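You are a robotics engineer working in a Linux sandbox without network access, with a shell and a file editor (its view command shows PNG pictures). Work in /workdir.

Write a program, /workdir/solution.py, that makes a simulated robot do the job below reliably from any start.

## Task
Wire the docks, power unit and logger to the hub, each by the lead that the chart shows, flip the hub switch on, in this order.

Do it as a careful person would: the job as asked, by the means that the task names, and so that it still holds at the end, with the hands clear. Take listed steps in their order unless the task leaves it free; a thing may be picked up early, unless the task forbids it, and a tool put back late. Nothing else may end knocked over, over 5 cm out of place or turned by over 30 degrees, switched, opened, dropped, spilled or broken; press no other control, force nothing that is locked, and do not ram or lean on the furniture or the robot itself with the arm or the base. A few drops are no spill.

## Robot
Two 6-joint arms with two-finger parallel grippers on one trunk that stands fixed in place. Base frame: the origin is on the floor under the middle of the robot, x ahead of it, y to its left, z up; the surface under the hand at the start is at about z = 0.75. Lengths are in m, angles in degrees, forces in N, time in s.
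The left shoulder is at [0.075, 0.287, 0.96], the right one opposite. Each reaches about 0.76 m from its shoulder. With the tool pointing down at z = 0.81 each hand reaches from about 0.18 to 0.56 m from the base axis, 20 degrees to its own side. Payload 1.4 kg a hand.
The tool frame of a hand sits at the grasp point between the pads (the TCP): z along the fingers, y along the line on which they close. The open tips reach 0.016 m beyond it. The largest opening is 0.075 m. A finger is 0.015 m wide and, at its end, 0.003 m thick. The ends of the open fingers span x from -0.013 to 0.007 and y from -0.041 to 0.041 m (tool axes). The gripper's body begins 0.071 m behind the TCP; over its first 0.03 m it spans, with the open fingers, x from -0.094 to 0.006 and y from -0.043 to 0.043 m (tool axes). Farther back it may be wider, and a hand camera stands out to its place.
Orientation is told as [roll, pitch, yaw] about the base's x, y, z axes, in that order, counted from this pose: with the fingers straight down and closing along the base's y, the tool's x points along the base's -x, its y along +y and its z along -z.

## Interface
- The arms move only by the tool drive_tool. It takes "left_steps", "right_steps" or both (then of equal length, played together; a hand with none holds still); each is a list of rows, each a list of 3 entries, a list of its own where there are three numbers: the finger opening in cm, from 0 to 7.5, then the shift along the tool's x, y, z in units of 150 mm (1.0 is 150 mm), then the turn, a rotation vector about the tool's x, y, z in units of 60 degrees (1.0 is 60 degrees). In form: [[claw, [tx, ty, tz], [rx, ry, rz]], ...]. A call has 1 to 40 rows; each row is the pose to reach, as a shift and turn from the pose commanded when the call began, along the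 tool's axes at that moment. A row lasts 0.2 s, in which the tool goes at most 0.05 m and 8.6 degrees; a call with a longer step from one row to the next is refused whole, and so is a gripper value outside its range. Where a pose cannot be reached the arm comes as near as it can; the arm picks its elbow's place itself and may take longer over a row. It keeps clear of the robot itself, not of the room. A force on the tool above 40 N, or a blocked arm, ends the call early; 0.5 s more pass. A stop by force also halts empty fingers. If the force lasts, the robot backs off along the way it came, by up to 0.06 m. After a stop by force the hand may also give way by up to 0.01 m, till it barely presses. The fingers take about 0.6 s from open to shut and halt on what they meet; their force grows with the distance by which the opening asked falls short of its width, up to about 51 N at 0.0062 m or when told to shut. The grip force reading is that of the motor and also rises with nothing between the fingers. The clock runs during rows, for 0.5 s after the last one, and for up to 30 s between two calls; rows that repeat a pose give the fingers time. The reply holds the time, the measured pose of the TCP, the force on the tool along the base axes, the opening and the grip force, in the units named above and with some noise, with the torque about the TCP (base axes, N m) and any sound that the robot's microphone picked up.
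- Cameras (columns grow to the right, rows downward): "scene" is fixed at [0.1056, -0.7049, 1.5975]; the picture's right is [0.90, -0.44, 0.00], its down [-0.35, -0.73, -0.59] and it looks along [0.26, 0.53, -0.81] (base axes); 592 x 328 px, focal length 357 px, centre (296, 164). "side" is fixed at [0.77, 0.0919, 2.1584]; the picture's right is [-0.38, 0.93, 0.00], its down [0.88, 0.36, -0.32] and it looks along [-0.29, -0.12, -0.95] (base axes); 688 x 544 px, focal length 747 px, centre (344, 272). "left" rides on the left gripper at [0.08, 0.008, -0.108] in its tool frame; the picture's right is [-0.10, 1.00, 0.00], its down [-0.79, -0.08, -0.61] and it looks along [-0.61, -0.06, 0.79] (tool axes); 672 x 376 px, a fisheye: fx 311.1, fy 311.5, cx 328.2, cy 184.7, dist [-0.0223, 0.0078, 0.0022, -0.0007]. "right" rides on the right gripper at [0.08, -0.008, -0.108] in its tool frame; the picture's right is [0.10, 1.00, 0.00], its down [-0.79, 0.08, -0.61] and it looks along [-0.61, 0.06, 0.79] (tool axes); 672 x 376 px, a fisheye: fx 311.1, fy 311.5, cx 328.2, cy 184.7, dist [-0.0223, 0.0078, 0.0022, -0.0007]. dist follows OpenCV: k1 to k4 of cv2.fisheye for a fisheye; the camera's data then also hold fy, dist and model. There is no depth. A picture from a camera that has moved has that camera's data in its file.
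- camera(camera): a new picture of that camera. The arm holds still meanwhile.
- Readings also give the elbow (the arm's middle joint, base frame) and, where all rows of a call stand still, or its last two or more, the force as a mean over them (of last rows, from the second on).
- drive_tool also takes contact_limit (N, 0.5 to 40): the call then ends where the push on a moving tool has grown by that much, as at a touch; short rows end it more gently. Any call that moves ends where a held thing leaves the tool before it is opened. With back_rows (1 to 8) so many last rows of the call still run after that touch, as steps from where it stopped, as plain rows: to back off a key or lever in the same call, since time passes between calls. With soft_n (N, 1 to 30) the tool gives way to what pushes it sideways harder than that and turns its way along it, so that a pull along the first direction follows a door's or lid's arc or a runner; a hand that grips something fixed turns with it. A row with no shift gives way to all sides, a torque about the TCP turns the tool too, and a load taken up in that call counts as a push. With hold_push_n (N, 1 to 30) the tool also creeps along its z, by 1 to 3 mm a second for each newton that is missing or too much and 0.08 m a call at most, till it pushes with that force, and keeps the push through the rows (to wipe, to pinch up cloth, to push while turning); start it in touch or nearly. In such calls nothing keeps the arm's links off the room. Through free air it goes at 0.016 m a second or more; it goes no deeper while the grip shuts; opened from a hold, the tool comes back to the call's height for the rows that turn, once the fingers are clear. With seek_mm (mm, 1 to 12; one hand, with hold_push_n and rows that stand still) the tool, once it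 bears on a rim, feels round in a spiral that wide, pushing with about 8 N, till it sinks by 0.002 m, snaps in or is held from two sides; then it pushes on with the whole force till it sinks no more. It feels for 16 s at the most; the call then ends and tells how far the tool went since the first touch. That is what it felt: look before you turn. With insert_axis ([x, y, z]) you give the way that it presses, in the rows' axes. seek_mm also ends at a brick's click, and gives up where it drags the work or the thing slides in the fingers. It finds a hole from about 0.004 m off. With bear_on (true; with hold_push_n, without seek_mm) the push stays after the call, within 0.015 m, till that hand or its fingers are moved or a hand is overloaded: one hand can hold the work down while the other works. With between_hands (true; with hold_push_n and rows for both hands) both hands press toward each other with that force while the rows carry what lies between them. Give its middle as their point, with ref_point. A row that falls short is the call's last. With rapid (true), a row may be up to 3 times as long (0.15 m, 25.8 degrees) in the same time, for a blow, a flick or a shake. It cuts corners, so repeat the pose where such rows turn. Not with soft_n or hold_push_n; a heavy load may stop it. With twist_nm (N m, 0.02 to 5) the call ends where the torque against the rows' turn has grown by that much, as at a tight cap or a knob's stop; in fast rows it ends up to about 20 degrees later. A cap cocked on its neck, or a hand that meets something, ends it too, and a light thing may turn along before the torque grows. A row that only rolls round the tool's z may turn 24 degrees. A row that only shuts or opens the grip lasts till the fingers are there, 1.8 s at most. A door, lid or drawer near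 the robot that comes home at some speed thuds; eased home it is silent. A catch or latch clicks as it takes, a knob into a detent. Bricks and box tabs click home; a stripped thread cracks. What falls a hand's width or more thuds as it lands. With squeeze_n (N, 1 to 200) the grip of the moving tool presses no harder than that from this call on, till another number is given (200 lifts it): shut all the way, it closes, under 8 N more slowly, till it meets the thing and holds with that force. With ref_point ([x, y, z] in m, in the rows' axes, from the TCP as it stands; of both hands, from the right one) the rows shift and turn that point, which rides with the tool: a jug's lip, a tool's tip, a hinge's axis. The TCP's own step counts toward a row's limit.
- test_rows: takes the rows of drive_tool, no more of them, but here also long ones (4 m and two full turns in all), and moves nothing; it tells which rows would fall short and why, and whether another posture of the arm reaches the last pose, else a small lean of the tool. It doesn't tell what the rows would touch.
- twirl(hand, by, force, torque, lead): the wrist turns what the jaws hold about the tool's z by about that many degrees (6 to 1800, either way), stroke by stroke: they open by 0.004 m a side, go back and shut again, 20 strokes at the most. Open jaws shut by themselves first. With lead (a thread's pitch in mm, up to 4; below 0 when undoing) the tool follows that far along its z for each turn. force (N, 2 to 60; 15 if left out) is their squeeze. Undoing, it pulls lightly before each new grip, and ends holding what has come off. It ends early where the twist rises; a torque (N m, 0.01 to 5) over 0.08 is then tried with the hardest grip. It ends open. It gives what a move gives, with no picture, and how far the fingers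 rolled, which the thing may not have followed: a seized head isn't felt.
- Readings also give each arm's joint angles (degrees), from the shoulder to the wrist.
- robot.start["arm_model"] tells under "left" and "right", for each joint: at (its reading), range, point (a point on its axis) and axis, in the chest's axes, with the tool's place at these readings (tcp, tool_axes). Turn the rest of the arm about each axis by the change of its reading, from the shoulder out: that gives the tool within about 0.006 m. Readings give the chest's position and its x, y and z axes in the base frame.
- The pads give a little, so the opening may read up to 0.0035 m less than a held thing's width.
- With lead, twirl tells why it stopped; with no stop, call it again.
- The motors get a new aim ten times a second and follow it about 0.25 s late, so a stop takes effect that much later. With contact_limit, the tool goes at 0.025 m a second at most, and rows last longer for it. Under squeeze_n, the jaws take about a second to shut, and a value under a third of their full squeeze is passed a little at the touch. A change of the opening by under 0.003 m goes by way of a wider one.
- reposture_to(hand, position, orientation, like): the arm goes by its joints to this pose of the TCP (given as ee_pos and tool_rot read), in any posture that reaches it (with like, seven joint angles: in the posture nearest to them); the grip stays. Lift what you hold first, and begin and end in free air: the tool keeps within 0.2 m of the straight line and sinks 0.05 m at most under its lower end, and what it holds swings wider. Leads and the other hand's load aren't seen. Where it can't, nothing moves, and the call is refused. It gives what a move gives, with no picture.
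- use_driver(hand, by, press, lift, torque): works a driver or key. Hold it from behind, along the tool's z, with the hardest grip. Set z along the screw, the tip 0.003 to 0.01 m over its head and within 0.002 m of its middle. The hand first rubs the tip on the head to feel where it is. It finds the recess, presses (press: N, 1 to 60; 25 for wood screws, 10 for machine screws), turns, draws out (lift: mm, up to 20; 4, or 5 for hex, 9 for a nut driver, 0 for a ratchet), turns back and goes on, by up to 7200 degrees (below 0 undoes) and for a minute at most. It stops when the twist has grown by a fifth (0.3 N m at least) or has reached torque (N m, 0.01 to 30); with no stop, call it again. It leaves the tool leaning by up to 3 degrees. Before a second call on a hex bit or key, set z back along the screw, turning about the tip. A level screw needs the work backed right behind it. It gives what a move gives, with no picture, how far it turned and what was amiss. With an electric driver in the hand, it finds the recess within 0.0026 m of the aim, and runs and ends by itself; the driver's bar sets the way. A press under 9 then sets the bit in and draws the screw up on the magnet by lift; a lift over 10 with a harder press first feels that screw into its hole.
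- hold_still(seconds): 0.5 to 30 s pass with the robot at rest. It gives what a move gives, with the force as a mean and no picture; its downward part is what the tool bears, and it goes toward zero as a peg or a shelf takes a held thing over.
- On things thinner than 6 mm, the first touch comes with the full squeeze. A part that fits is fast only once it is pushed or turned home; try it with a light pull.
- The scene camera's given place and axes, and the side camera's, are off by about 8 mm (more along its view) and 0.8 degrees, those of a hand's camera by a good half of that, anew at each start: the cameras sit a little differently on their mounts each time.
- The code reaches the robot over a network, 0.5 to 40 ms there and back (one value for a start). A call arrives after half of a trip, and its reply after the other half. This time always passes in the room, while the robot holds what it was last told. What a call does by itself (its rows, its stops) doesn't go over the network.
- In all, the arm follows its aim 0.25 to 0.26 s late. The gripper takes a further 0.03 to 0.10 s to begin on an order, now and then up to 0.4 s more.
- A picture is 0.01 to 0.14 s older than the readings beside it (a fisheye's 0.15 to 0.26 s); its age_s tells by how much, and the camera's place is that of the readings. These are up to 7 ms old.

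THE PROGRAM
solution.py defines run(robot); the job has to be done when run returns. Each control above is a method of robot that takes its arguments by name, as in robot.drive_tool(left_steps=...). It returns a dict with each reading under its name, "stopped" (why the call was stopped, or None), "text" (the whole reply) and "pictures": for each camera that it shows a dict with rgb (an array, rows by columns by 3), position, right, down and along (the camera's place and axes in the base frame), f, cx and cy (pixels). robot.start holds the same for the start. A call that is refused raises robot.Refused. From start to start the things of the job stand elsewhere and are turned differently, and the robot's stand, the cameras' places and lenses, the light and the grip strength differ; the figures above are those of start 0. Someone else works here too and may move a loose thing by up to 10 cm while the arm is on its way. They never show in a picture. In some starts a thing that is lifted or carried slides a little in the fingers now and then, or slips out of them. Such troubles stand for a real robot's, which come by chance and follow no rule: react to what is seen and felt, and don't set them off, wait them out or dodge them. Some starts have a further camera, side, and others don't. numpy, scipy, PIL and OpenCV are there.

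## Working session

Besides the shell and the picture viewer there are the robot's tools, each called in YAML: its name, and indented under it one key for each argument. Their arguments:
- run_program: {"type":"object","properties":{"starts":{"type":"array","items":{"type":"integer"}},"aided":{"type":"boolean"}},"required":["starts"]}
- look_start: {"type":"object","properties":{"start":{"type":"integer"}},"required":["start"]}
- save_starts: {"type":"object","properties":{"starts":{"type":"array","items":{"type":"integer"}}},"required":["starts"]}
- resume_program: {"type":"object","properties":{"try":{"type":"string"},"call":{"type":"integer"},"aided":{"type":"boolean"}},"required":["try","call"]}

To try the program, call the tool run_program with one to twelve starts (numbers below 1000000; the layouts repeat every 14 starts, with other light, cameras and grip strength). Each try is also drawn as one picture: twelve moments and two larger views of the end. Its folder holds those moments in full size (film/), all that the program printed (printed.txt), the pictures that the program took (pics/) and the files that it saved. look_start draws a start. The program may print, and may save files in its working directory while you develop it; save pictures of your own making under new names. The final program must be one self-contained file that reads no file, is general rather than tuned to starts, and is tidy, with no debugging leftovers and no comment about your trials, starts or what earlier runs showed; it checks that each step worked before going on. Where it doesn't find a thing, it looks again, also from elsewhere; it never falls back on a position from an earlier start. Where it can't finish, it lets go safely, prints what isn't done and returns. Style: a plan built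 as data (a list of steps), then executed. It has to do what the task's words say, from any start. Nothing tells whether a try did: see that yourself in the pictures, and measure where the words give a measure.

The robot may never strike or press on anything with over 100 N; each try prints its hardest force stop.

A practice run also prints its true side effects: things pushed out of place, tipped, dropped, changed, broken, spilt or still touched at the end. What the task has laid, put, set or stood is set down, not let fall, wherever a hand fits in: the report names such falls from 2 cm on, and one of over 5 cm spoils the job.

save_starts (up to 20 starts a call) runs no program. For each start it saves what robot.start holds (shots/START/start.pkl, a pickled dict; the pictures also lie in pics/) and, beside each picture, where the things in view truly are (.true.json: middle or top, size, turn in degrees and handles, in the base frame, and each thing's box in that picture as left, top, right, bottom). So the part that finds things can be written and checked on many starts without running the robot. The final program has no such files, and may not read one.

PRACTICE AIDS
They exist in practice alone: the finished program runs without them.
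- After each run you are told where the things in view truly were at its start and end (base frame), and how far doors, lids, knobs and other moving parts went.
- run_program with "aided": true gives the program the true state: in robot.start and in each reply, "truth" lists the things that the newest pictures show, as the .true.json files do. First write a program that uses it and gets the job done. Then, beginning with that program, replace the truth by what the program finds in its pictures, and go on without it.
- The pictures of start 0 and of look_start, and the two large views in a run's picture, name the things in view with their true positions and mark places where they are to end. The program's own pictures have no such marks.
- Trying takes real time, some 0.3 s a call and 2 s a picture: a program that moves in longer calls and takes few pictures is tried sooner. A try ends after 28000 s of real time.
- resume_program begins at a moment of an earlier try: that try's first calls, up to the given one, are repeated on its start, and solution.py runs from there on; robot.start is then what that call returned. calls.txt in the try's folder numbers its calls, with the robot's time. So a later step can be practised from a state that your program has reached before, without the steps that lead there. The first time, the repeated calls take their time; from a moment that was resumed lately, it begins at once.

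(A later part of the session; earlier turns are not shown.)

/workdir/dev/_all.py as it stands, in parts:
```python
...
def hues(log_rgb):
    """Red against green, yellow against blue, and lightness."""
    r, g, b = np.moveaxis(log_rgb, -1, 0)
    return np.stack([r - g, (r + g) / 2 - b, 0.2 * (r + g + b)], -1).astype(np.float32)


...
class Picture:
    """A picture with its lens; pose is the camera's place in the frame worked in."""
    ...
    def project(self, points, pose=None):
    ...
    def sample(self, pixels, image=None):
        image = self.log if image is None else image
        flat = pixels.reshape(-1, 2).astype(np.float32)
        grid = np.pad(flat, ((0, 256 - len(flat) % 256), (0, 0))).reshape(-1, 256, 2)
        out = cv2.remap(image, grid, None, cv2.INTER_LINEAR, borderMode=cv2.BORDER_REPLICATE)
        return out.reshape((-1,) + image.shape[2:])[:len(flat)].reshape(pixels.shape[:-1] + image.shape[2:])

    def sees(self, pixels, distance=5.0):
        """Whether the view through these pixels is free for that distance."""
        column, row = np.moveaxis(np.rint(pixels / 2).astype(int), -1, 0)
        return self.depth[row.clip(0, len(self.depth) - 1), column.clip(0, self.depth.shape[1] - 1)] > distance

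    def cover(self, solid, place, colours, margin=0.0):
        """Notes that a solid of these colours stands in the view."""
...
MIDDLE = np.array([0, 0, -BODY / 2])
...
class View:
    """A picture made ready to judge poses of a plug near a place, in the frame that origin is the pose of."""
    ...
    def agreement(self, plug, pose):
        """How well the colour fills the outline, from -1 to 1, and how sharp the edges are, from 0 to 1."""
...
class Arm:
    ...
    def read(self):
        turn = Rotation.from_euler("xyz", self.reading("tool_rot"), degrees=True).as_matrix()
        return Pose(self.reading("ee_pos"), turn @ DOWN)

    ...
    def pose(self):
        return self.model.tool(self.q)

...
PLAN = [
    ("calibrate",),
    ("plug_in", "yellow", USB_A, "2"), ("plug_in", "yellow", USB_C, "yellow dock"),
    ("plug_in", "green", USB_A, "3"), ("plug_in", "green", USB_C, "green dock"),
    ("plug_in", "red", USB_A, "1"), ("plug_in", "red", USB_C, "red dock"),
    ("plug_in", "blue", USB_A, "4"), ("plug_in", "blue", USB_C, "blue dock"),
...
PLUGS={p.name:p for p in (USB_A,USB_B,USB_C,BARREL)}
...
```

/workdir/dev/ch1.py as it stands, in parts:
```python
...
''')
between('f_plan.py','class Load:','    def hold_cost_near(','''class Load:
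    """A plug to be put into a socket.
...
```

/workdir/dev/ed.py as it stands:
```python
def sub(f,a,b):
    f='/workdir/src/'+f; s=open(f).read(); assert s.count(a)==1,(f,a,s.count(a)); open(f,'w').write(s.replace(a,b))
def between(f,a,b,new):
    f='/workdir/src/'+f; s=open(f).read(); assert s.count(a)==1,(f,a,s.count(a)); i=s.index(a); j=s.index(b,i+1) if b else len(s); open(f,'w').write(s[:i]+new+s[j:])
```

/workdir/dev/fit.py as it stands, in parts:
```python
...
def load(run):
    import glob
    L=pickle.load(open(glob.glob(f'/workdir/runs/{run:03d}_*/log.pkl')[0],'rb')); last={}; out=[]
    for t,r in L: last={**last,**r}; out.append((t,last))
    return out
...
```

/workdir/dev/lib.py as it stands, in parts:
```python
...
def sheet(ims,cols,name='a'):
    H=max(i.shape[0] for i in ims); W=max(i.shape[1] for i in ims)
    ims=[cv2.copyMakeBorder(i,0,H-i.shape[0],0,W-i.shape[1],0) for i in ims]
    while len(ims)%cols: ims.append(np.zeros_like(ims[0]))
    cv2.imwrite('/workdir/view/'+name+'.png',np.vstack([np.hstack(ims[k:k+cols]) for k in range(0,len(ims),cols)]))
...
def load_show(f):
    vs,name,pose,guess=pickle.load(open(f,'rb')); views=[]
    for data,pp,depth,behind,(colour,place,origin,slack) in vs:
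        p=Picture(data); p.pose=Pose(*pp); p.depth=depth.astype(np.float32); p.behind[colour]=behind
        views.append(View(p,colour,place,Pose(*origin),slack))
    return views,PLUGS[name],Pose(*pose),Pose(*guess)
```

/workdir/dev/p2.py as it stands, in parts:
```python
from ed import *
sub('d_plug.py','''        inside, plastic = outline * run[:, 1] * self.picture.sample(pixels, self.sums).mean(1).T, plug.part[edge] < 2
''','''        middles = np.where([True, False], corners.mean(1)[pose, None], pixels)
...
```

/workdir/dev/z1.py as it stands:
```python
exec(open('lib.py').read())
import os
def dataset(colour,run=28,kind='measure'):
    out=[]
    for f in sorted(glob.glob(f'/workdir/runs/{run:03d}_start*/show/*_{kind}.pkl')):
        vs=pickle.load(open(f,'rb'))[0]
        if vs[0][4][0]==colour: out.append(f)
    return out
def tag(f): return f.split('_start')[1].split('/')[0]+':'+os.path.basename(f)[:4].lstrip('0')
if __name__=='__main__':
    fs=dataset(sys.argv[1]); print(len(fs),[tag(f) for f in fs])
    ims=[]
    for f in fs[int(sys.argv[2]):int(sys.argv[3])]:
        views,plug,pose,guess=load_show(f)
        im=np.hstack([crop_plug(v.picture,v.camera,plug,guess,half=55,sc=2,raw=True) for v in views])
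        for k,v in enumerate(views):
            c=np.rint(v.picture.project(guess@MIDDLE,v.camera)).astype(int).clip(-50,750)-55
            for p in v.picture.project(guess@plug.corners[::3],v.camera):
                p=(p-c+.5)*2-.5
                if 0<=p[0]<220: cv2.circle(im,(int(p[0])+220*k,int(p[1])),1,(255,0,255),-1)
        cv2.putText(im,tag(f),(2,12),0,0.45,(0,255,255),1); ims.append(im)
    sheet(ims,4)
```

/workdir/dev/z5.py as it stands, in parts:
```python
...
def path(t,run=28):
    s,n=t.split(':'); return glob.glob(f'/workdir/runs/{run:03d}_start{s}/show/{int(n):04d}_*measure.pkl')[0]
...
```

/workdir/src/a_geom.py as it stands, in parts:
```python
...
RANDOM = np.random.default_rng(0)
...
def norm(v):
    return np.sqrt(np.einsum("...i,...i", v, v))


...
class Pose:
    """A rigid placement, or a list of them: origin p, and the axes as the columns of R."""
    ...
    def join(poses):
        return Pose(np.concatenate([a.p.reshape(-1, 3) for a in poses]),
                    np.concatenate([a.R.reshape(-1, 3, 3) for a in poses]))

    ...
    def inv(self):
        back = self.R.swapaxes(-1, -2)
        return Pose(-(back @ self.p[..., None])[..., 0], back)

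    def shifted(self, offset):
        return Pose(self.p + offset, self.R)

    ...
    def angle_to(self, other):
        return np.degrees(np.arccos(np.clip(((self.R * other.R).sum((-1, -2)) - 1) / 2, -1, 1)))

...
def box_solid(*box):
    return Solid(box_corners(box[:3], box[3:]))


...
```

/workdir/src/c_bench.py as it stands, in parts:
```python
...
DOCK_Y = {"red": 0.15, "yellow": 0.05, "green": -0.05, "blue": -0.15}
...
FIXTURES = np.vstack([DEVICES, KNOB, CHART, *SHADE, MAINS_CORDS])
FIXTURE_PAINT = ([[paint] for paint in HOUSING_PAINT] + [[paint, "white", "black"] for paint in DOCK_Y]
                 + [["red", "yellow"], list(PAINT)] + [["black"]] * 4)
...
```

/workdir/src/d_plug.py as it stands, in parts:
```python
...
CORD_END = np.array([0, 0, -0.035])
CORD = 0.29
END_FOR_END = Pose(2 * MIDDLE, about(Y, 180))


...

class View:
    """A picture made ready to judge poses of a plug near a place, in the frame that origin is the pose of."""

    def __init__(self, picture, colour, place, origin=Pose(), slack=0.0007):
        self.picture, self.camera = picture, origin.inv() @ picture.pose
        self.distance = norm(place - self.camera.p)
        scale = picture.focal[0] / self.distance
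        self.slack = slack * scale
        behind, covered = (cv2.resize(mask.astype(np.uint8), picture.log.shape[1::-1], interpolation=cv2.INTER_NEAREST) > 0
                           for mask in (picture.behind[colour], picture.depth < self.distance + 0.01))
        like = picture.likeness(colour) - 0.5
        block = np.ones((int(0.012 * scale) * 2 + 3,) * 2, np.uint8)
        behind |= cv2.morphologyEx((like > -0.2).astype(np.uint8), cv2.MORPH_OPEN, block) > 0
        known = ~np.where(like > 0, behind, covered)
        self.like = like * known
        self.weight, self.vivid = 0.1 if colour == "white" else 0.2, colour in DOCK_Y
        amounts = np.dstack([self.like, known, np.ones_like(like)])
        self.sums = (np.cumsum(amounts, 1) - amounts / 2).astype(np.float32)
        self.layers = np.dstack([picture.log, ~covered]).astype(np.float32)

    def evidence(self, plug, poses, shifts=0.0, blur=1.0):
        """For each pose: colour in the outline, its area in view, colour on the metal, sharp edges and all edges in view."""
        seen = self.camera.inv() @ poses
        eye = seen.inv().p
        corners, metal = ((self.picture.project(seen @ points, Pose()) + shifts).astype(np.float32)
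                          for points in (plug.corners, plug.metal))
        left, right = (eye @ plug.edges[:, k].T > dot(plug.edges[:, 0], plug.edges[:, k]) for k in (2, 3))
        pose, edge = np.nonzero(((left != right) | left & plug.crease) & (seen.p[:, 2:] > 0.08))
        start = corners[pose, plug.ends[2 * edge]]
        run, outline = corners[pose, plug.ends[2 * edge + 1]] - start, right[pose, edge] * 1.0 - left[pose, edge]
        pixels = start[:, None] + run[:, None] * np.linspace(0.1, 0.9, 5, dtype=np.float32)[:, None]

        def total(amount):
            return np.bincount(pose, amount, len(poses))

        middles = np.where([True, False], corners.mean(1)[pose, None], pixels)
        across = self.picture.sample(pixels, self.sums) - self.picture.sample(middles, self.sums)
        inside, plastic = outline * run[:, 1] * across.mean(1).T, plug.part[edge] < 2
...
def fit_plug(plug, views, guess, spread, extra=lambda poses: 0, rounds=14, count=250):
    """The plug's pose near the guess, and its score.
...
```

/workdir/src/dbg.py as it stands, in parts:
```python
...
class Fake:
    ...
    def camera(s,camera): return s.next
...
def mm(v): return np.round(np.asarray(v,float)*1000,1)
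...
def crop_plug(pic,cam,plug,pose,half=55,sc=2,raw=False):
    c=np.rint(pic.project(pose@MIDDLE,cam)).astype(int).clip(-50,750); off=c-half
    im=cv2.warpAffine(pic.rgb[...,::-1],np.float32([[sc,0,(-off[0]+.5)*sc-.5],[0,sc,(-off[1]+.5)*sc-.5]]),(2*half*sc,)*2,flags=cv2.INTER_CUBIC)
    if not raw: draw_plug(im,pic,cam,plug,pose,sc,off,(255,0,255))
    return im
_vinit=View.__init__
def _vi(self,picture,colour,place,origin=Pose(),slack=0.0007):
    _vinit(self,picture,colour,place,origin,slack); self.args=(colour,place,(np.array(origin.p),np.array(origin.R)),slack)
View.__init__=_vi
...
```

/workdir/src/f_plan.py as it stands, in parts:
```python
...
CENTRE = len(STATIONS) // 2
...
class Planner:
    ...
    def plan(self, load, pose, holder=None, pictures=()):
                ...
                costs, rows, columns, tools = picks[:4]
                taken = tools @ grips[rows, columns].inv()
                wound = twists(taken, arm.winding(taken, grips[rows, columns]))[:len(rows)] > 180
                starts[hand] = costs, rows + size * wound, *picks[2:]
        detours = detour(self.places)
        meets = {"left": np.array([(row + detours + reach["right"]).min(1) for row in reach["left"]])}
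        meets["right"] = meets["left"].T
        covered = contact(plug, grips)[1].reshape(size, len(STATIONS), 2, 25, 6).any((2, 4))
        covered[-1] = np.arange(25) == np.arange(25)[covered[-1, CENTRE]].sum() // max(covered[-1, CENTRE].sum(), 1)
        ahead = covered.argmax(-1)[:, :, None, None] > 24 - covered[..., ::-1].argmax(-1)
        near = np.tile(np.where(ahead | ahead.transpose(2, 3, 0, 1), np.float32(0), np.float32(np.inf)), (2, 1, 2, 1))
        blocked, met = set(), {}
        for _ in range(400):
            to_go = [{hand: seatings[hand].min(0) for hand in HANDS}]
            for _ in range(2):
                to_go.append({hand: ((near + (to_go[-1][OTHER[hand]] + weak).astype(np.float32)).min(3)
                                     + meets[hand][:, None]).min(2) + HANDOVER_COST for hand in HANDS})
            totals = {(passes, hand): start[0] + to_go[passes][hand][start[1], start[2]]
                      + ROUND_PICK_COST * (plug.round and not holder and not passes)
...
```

```bash
cd /workdir/dev; cat > ch2.py <<'E'
exec(open('ed.py').read())
sub('f_plan.py','''        covered[-1] = np.arange(25) == np.arange(25)[covered[-1, CENTRE]].sum() // max(covered[-1, CENTRE].sum(), 1)
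''','')
sub('f_plan.py','''        near = np.tile(''','''        ahead[-1] = True
        near = np.tile(''')
between('d_plug.py','class View:','    def evidence(','''class View:
    """A picture made ready to judge poses of a plug near a place, in the frame that origin is the pose of.

    In a hand's shade a white plug looks like the table. There only what is unlike the tone at the place counts.
    """

    def __init__(self, picture, colour, place, origin=Pose(), slack=0.0007, in_hand=False):
        self.picture, self.camera = picture, origin.inv() @ picture.pose
        self.distance = norm(place - self.camera.p)
        scale = picture.focal[0] / self.distance
        self.slack = slack * scale
        behind, covered = (cv2.resize(mask.astype(np.uint8), picture.log.shape[1::-1], interpolation=cv2.INTER_NEAREST) > 0
                           for mask in (picture.behind[colour], picture.depth < self.distance + 0.01))
        if in_hand and colour in SHADY:
            pixels = picture.project(place + RANDOM.normal(0, 0.003, (200, 3)), self.camera)
            free, tones = picture.sees(pixels, self.distance + 0.01), hues(picture.log)
            tones -= np.median(picture.sample(pixels[free] if free.sum() > 10 else pixels, tones), 0)
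            like = -0.5 * np.clip(np.maximum(np.abs(tones[..., 2]) / 0.2 - 0.8, norm(tones[..., :2]) / 0.2 - 0.7), 0, 1)
        else:
            like = picture.likeness(colour) - 0.5
            block = np.ones((int(0.012 * scale) * 2 + 3,) * 2, np.uint8)
            behind |= cv2.morphologyEx((like > -0.2).astype(np.uint8), cv2.MORPH_OPEN, block) > 0
        known = ~np.where(like > 0, behind, covered)
        self.like = like * known
        self.weight, self.vivid = 0.1 if colour == "white" else 0.2, colour in DOCK_Y
        amounts = np.dstack([self.like, known, np.ones_like(like)])
        self.sums = (np.cumsum(amounts, 1) - amounts / 2).astype(np.float32)
        self.layers = np.dstack([picture.log, ~covered]).astype(np.float32)

''')
sub('d_plug.py','''CORD = 0.29
''','''CORD = 0.29
SHADY = ["white"]
''')
sub('dbg.py','''def _vi(self,picture,colour,place,origin=Pose(),slack=0.0007):
    _vinit(self,picture,colour,place,origin,slack); self.args=(colour,place,(np.array(origin.p),np.array(origin.R)),slack)''','''def _vi(self,picture,colour,place,origin=Pose(),slack=0.0007,in_hand=False):
    _vinit(self,picture,colour,place,origin,slack,in_hand); self.args=(colour,place,(np.array(origin.p),np.array(origin.R)),slack)''')
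E
python3 ch2.py; sed -i 's/views.append(View(p,colour,place,Pose(\*origin),slack))/views.append(View(p,colour,place,Pose(*origin),slack,"measure" in f))/' lib.py
cat > z9.py <<'E'
exec(open('z1.py').read().split("if __name__")[0])
fs=dataset(sys.argv[1])[int(sys.argv[2]):int(sys.argv[3]):int(sys.argv[4])]; ims=[]
for f in fs:
    row=[];out=[]
    for shady in ([],['white','black']):
        SHADY[:]=shady; views,plug,old,guess=load_show(f)
        side=int(abs(guess.y[1])>0.7); loose=np.arange(3)!=side
        fits=[fit_plug(plug,views,guess,np.concatenate([np.where(loose,0.0008*s,0.0004),np.where(loose,1.5,3*s)])) for s in (2,6,6)]
        wide=max(fits[1:],key=lambda f:f[1]); pose=wide[0] if wide[1]>fits[0][1]+15 else fits[0][0]
        out.append((round(fits[0][0].angle_to(guess)),round(wide[0].angle_to(guess)),round(wide[1]-fits[0][1]),mm(pose@plug.tip-guess@plug.tip).round().tolist()))
        row+=[crop_plug(v.picture,v.camera,plug,pose,half=42) for v in views]
    print(tag(f),*out); im=np.hstack(row); im=np.clip(255*(im/255.)**0.6,0,255).astype(np.uint8); cv2.putText(im,tag(f),(2,12),0,0.45,(0,255,255),1); ims.append(im)
sheet(ims,2)
E
python3 -c "
exec(open('z1.py').read().split('if __name__')[0]); print(len(dataset('black')))"; time python3 z9.py black 0 99 4
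```

```text
44
0:727 (5, 7, 3, [4.0, -0.0, -0.0]) (5, 10, 4, [3.0, 0.0, 1.0])
0:821 (9, 9, 11, [7.0, 0.0, 2.0]) (6, 8, 16, [6.0, 0.0, 5.0])
0:887 (2, 1, 1, [0.0, -0.0, 1.0]) (7, 10, 2, [2.0, -0.0, -0.0])
1:1405 (1, 1, 0, [0.0, 0.0, -0.0]) (1, 1, 0, [-0.0, 0.0, 0.0])
1:1546 (16, 23, 13, [-1.0, 0.0, 6.0]) (21, 23, 6, [-2.0, 0.0, 7.0])
2:1730 (2, 3, 5, [2.0, -0.0, -2.0]) (2, 1, 1, [-1.0, -0.0, -0.0])
4:1313 (3, 9, 5, [-0.0, -0.0, 2.0]) (3, 3, 1, [-0.0, -0.0, 1.0])
4:1458 (1, 1, 1, [-2.0, 0.0, -0.0]) (8, 9, 1, [1.0, 0.0, -2.0])
6:1308 (1, 1, 1, [-2.0, 0.0, 2.0]) (1, 1, 3, [-2.0, 0.0, 3.0])
6:1404 (10, 12, 4, [5.0, -0.0, -1.0]) (4, 7, 32, [10.0, 0.0, 13.0])
6:1443 (3, 6, 24, [-12.0, -0.0, 7.0]) (3, 2, 14, [2.0, -0.0, 1.0])
real	0m27.305s
user	0m26.262s
sys	0m0.800s
```

View /workdir/view/a.png

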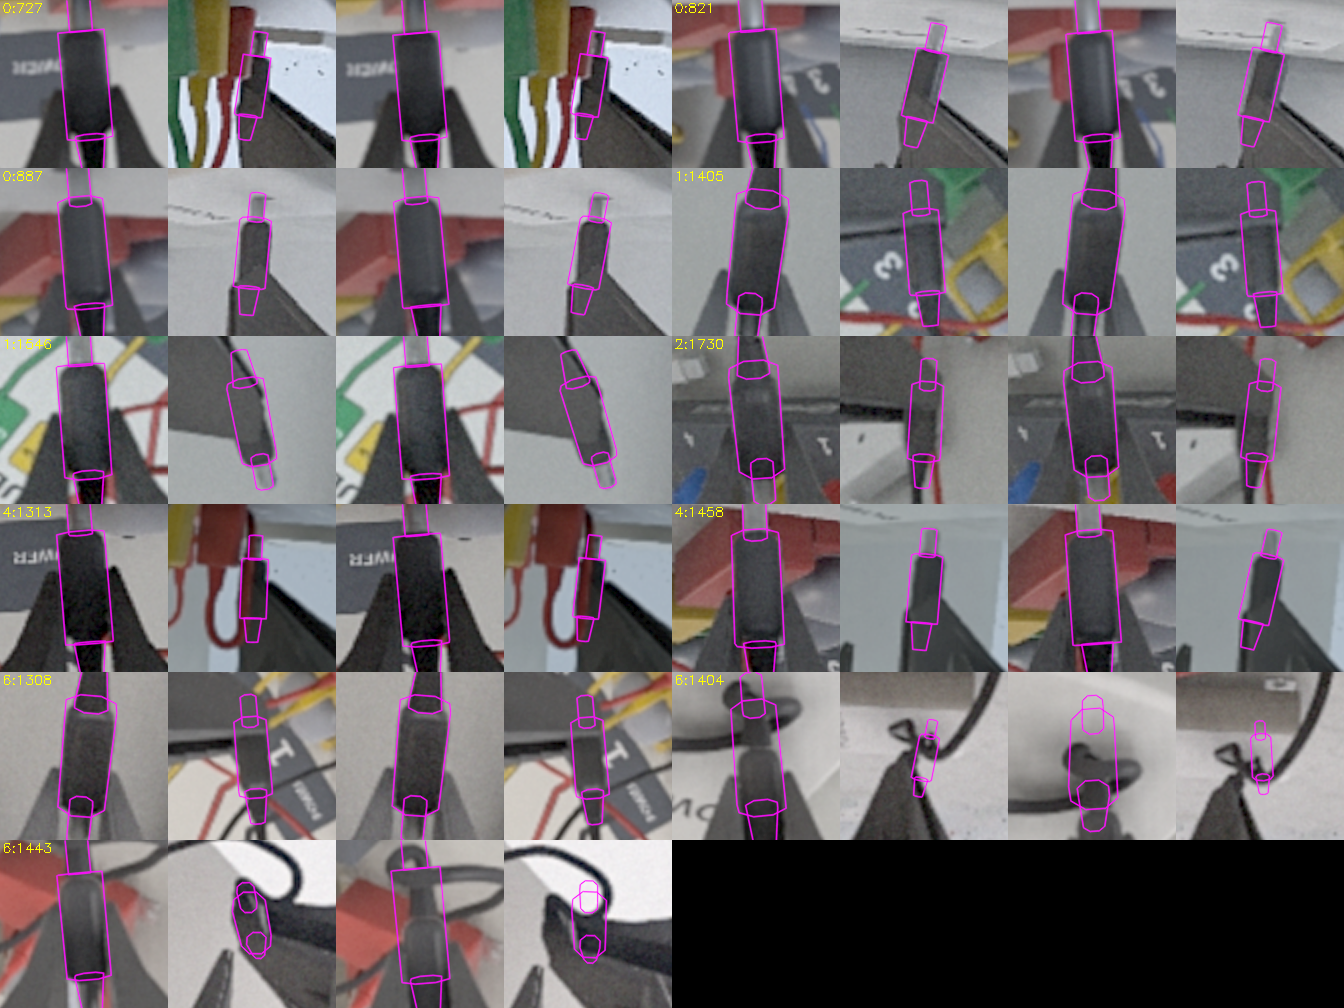

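```bash
cd /workdir/dev; python3 - <<'E'
import glob,re,collections,numpy as np
R=collections.defaultdict(list)
for d in sorted(glob.glob('/workdir/runs/028_start*')):
    for l in open(d+'/notes.txt'):
        m=re.match(r'\[(\d+) (\d+)s\] (.*)',l)
        if not m: continue
        x=m[3]
        if x.startswith('====='): col=x.split()[3] if len(x.split())>3 else ''; col=col if col in('black','white') else 'vivid'
        elif x.startswith('measure'):
            a=np.array(eval(re.search(r'\[\[.*?\]\]',x)[0])); R[col].append((a[:,1].mean(),a[0,1],a[1,1],d[-1]+':'+m[1]))
for k,v in R.items():
    v.sort(); print(k,len(v),np.percentile([x[0] for x in v],[5,25,50]).round(2)); print('  ',' '.join(f'{x[3]}({x[1]:.2f},{x[2]:.2f})' for x in v[:14]))
E
cat > z10.py <<'E'
exec(open('lib.py').read())
import os
# agreement of seated plugs and empty sockets in the 'seated' pictures
KIND={p[3]:(p[1],p[2]) for p in PLAN[1:]}; R={}
for d in sorted(glob.glob('/workdir/runs/028_start[01467]')):
    for f in sorted(glob.glob(d+'/show/*_seated.pkl')):
        vs,name,pose,_=pickle.load(open(f,'rb')); colour=vs[0][4][0]; plug=PLUGS[name]; seat=Pose(*pose); res=[]
        for data,pp,depth,behind,args in vs:
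            p=Picture(data); p.pose=Pose(*pp); p.depth=np.maximum(depth.astype(np.float32),0)
            near=np.abs(p.depth-norm(seat@MIDDLE-p.pose.p))<0.03; p.depth[near]=9
            for box,cs in zip(FIXTURES,FIXTURE_PAINT): p.cover(box_solid(*box),Pose(),cs,0.001)
            v=View(p,colour,seat@MIDDLE)
            res.append([*v.agreement(plug,seat),*v.agreement(plug,seat.shifted(0.017*Y))])
        print(d[-1],os.path.basename(f)[:4],colour,name,np.round(res,2).tolist())
E
python3 z10.py
```

```text
vivid 289 [0.49 0.6  0.64]
   2:1050(0.58,0.00) 2:1054(0.71,0.00) 2:1098(0.71,0.00) 6:876(0.62,0.15) 2:1120(0.78,0.00) 2:1074(0.75,0.07) 1:1105(0.63,0.22) 2:1104(0.74,0.15) 2:1180(0.78,0.11) 2:1080(0.73,0.17) 2:1126(0.75,0.16) 2:1140(0.79,0.16) 2:1162(0.80,0.15) 1:1133(0.63,0.33)
black 44 [0.52 0.66 0.7 ]
   1:2104(0.47,0.53) 0:851(0.51,0.50) 6:1408(0.49,0.54) 6:1428(0.55,0.48) 1:1371(0.69,0.40) 6:1404(0.51,0.64) 6:1434(0.59,0.63) 6:1400(0.55,0.69) 2:1730(0.55,0.72) 1:1434(0.72,0.56) 0:832(0.68,0.62) 1:1425(0.66,0.66) 6:1443(0.58,0.75) 7:948(0.65,0.69)
white 54 [0.36 0.42 0.48]
   0:1042(0.47,0.22) 7:1813(0.55,0.14) 6:1897(0.25,0.45) 7:1802(0.37,0.35) 2:2294(0.38,0.36) 0:978(0.45,0.29) 4:1659(0.38,0.37) 0:1019(0.46,0.29) 1:2300(0.32,0.44) 2:2235(0.47,0.33) 7:1836(0.26,0.55) 0:1197(0.40,0.41) 6:1767(0.42,0.39) 4:1575(0.35,0.49)
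0 0126 yellow USB-A [[0.81, 0.6, -0.79, 0.18], [0.78, 0.78, 0.88, 0.76]]
0 0218 yellow USB-C [[-0.43, 0.62, -0.96, 0.3], [0.72, 0.74, 0.22, 0.35]]
0 0293 green USB-A [[-0.32, 0.6, -1.0, 0.24], [0.22, 0.66, 0.3, 0.65]]
0 0368 green USB-C [[-0.45, 0.62, -0.93, 0.37], [0.65, 0.57, -0.29, 0.27]]
0 0422 red USB-A [[0.45, 0.63, 0.3, 0.56], [0.63, 0.65, -1.0, 0.34]]
0 0506 red USB-C [[-0.34, 0.7, -0.96, 0.33], [0.73, 0.57, 0.18, 0.3]]
0 0562 blue USB-A [[0.92, 0.64, 0.96, 0.56], [0.82, 0.59, -0.95, 0.23]]
0 0690 blue USB-C [[-0.08, 0.59, -0.47, 0.42], [0.34, 0.64, -0.96, 0.28]]
0 0790 black barrel [[-0.31, 0.72, -0.95, 0.12], [0.95, 0.85, 0.64, 0.51]]
0 0914 black barrel [[0.9, 0.66, -0.41, 0.28], [0.9, 0.79, -0.86, 0.27]]
1 0126 yellow USB-A [[0.86, 0.59, -0.86, 0.21], [0.77, 0.7, 0.38, 0.33]]
1 0243 yellow USB-C [[-0.4, 0.64, -0.96, 0.2], [0.58, 0.71, 0.2, 0.33]]
1 0289 green USB-A [[0.36, 0.75, 0.37, 0.7], [0.37, 0.55, -0.76, 0.3]]
1 0508 green USB-C [[-0.46, 0.61, -0.99, 0.42], [0.43, 0.65, 0.47, 0.64]]
1 0618 red USB-A [[0.72, 0.64, 0.41, 0.55], [0.72, 0.54, -0.76, 0.36]]
1 0769 red USB-C [[-0.48, 0.69, -0.98, 0.19], [0.78, 0.56, 0.74, 0.53]]
1 0871 blue USB-A [[0.88, 0.62, 0.66, 0.44], [0.81, 0.52, -1.0, 0.35]]
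1 1336 blue USB-C [[-0.11, 0.63, -0.69, 0.37], [0.58, 0.67, -0.83, 0.43]]
1 1612 black barrel [[-0.18, 0.67, -0.82, 0.35], [0.96, 0.83, 0.61, 0.42]]
4 0126 yellow USB-A [[0.92, 0.62, -0.8, 0.24], [0.85, 0.74, 0.85, 0.68]]
4 0335 green USB-A [[0.22, 0.73, 0.21, 0.69], [-0.4, 0.59, -0.79, 0.41]]
4 0412 green USB-C [[0.54, 0.64, 0.03, 0.54], [-0.48, 0.62, -0.99, 0.33]]
4 0659 red USB-A [[0.94, 0.58, 0.9, 0.37], [0.71, 0.63, -0.51, 0.37]]
4 0750 red USB-C [[-0.22, 0.65, -0.8, 0.26], [0.8, 0.68, 0.29, 0.27]]
4 0846 blue USB-A [[0.65, 0.69, 0.59, 0.65], [0.89, 0.66, -0.96, 0.25]]
4 1279 blue USB-C [[0.88, 0.58, 0.4, 0.36], [-0.51, 0.68, -0.98, 0.26]]
4 1388 black barrel [[-0.14, 0.68, -0.84, 0.35], [0.61, 0.64, 0.04, 0.61]]
4 1473 black barrel [[0.9, 0.66, -0.47, 0.27], [0.88, 0.76, -0.46, 0.18]]
6 0132 yellow USB-A [[0.89, 0.57, -0.99, 0.26], [0.8, 0.6, 0.24, 0.27]]
6 0298 yellow USB-C [[-0.44, 0.63, -0.91, 0.38], [-0.48, 0.64, -0.96, 0.55]]
6 0380 green USB-A [[-0.32, 0.62, -0.32, 0.66], [-0.71, 0.57, -1.0, 0.38]]
6 0453 green USB-C [[-0.15, 0.54, -0.78, 0.45], [-0.23, 0.61, -0.83, 0.21]]
6 0505 red USB-A [[0.68, 0.54, 0.4, 0.56], [0.7, 0.59, -0.99, 0.33]]
6 0681 red USB-C [[-0.39, 0.66, -0.86, 0.28], [-0.46, 0.67, -0.86, 0.3]]
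6 0735 blue USB-A [[0.84, 0.71, 0.9, 0.63], [0.86, 0.57, -1.0, 0.45]]
6 1237 black barrel [[-0.25, 0.66, -0.91, 0.36], [0.47, 0.66, -0.37, 0.4]]
6 1596 black barrel [[0.93, 0.63, -0.95, 0.14], [0.94, 0.81, 0.52, 0.49]]
7 0129 yellow USB-A [[0.81, 0.57, -0.82, 0.15], [0.78, 0.72, 0.71, 0.64]]
7 0310 green USB-A [[0.36, 0.63, 0.45, 0.65], [-0.36, 0.66, -1.0, 0.27]]
7 0383 green USB-C [[-0.38, 0.55, -0.87, 0.31], [0.67, 0.58, -0.38, 0.22]]
7 0503 red USB-A [[0.11, 0.58, 0.01, 0.44], [0.46, 0.66, -1.0, 0.33]]
7 0687 red USB-C [[-0.42, 0.65, -0.9, 0.25], [0.69, 0.65, 0.52, 0.47]]
7 0828 blue USB-A [[0.95, 0.55, -0.99, 0.15], [0.62, 0.57, -0.01, 0.37]]
7 0917 blue USB-C [[-0.15, 0.52, -0.63, 0.25], [0.76, 0.52, -0.94, 0.48]]
7 0967 black barrel [[-0.23, 0.52, -0.68, 0.28], [-0.31, 0.63, -0.39, 0.58]]
```

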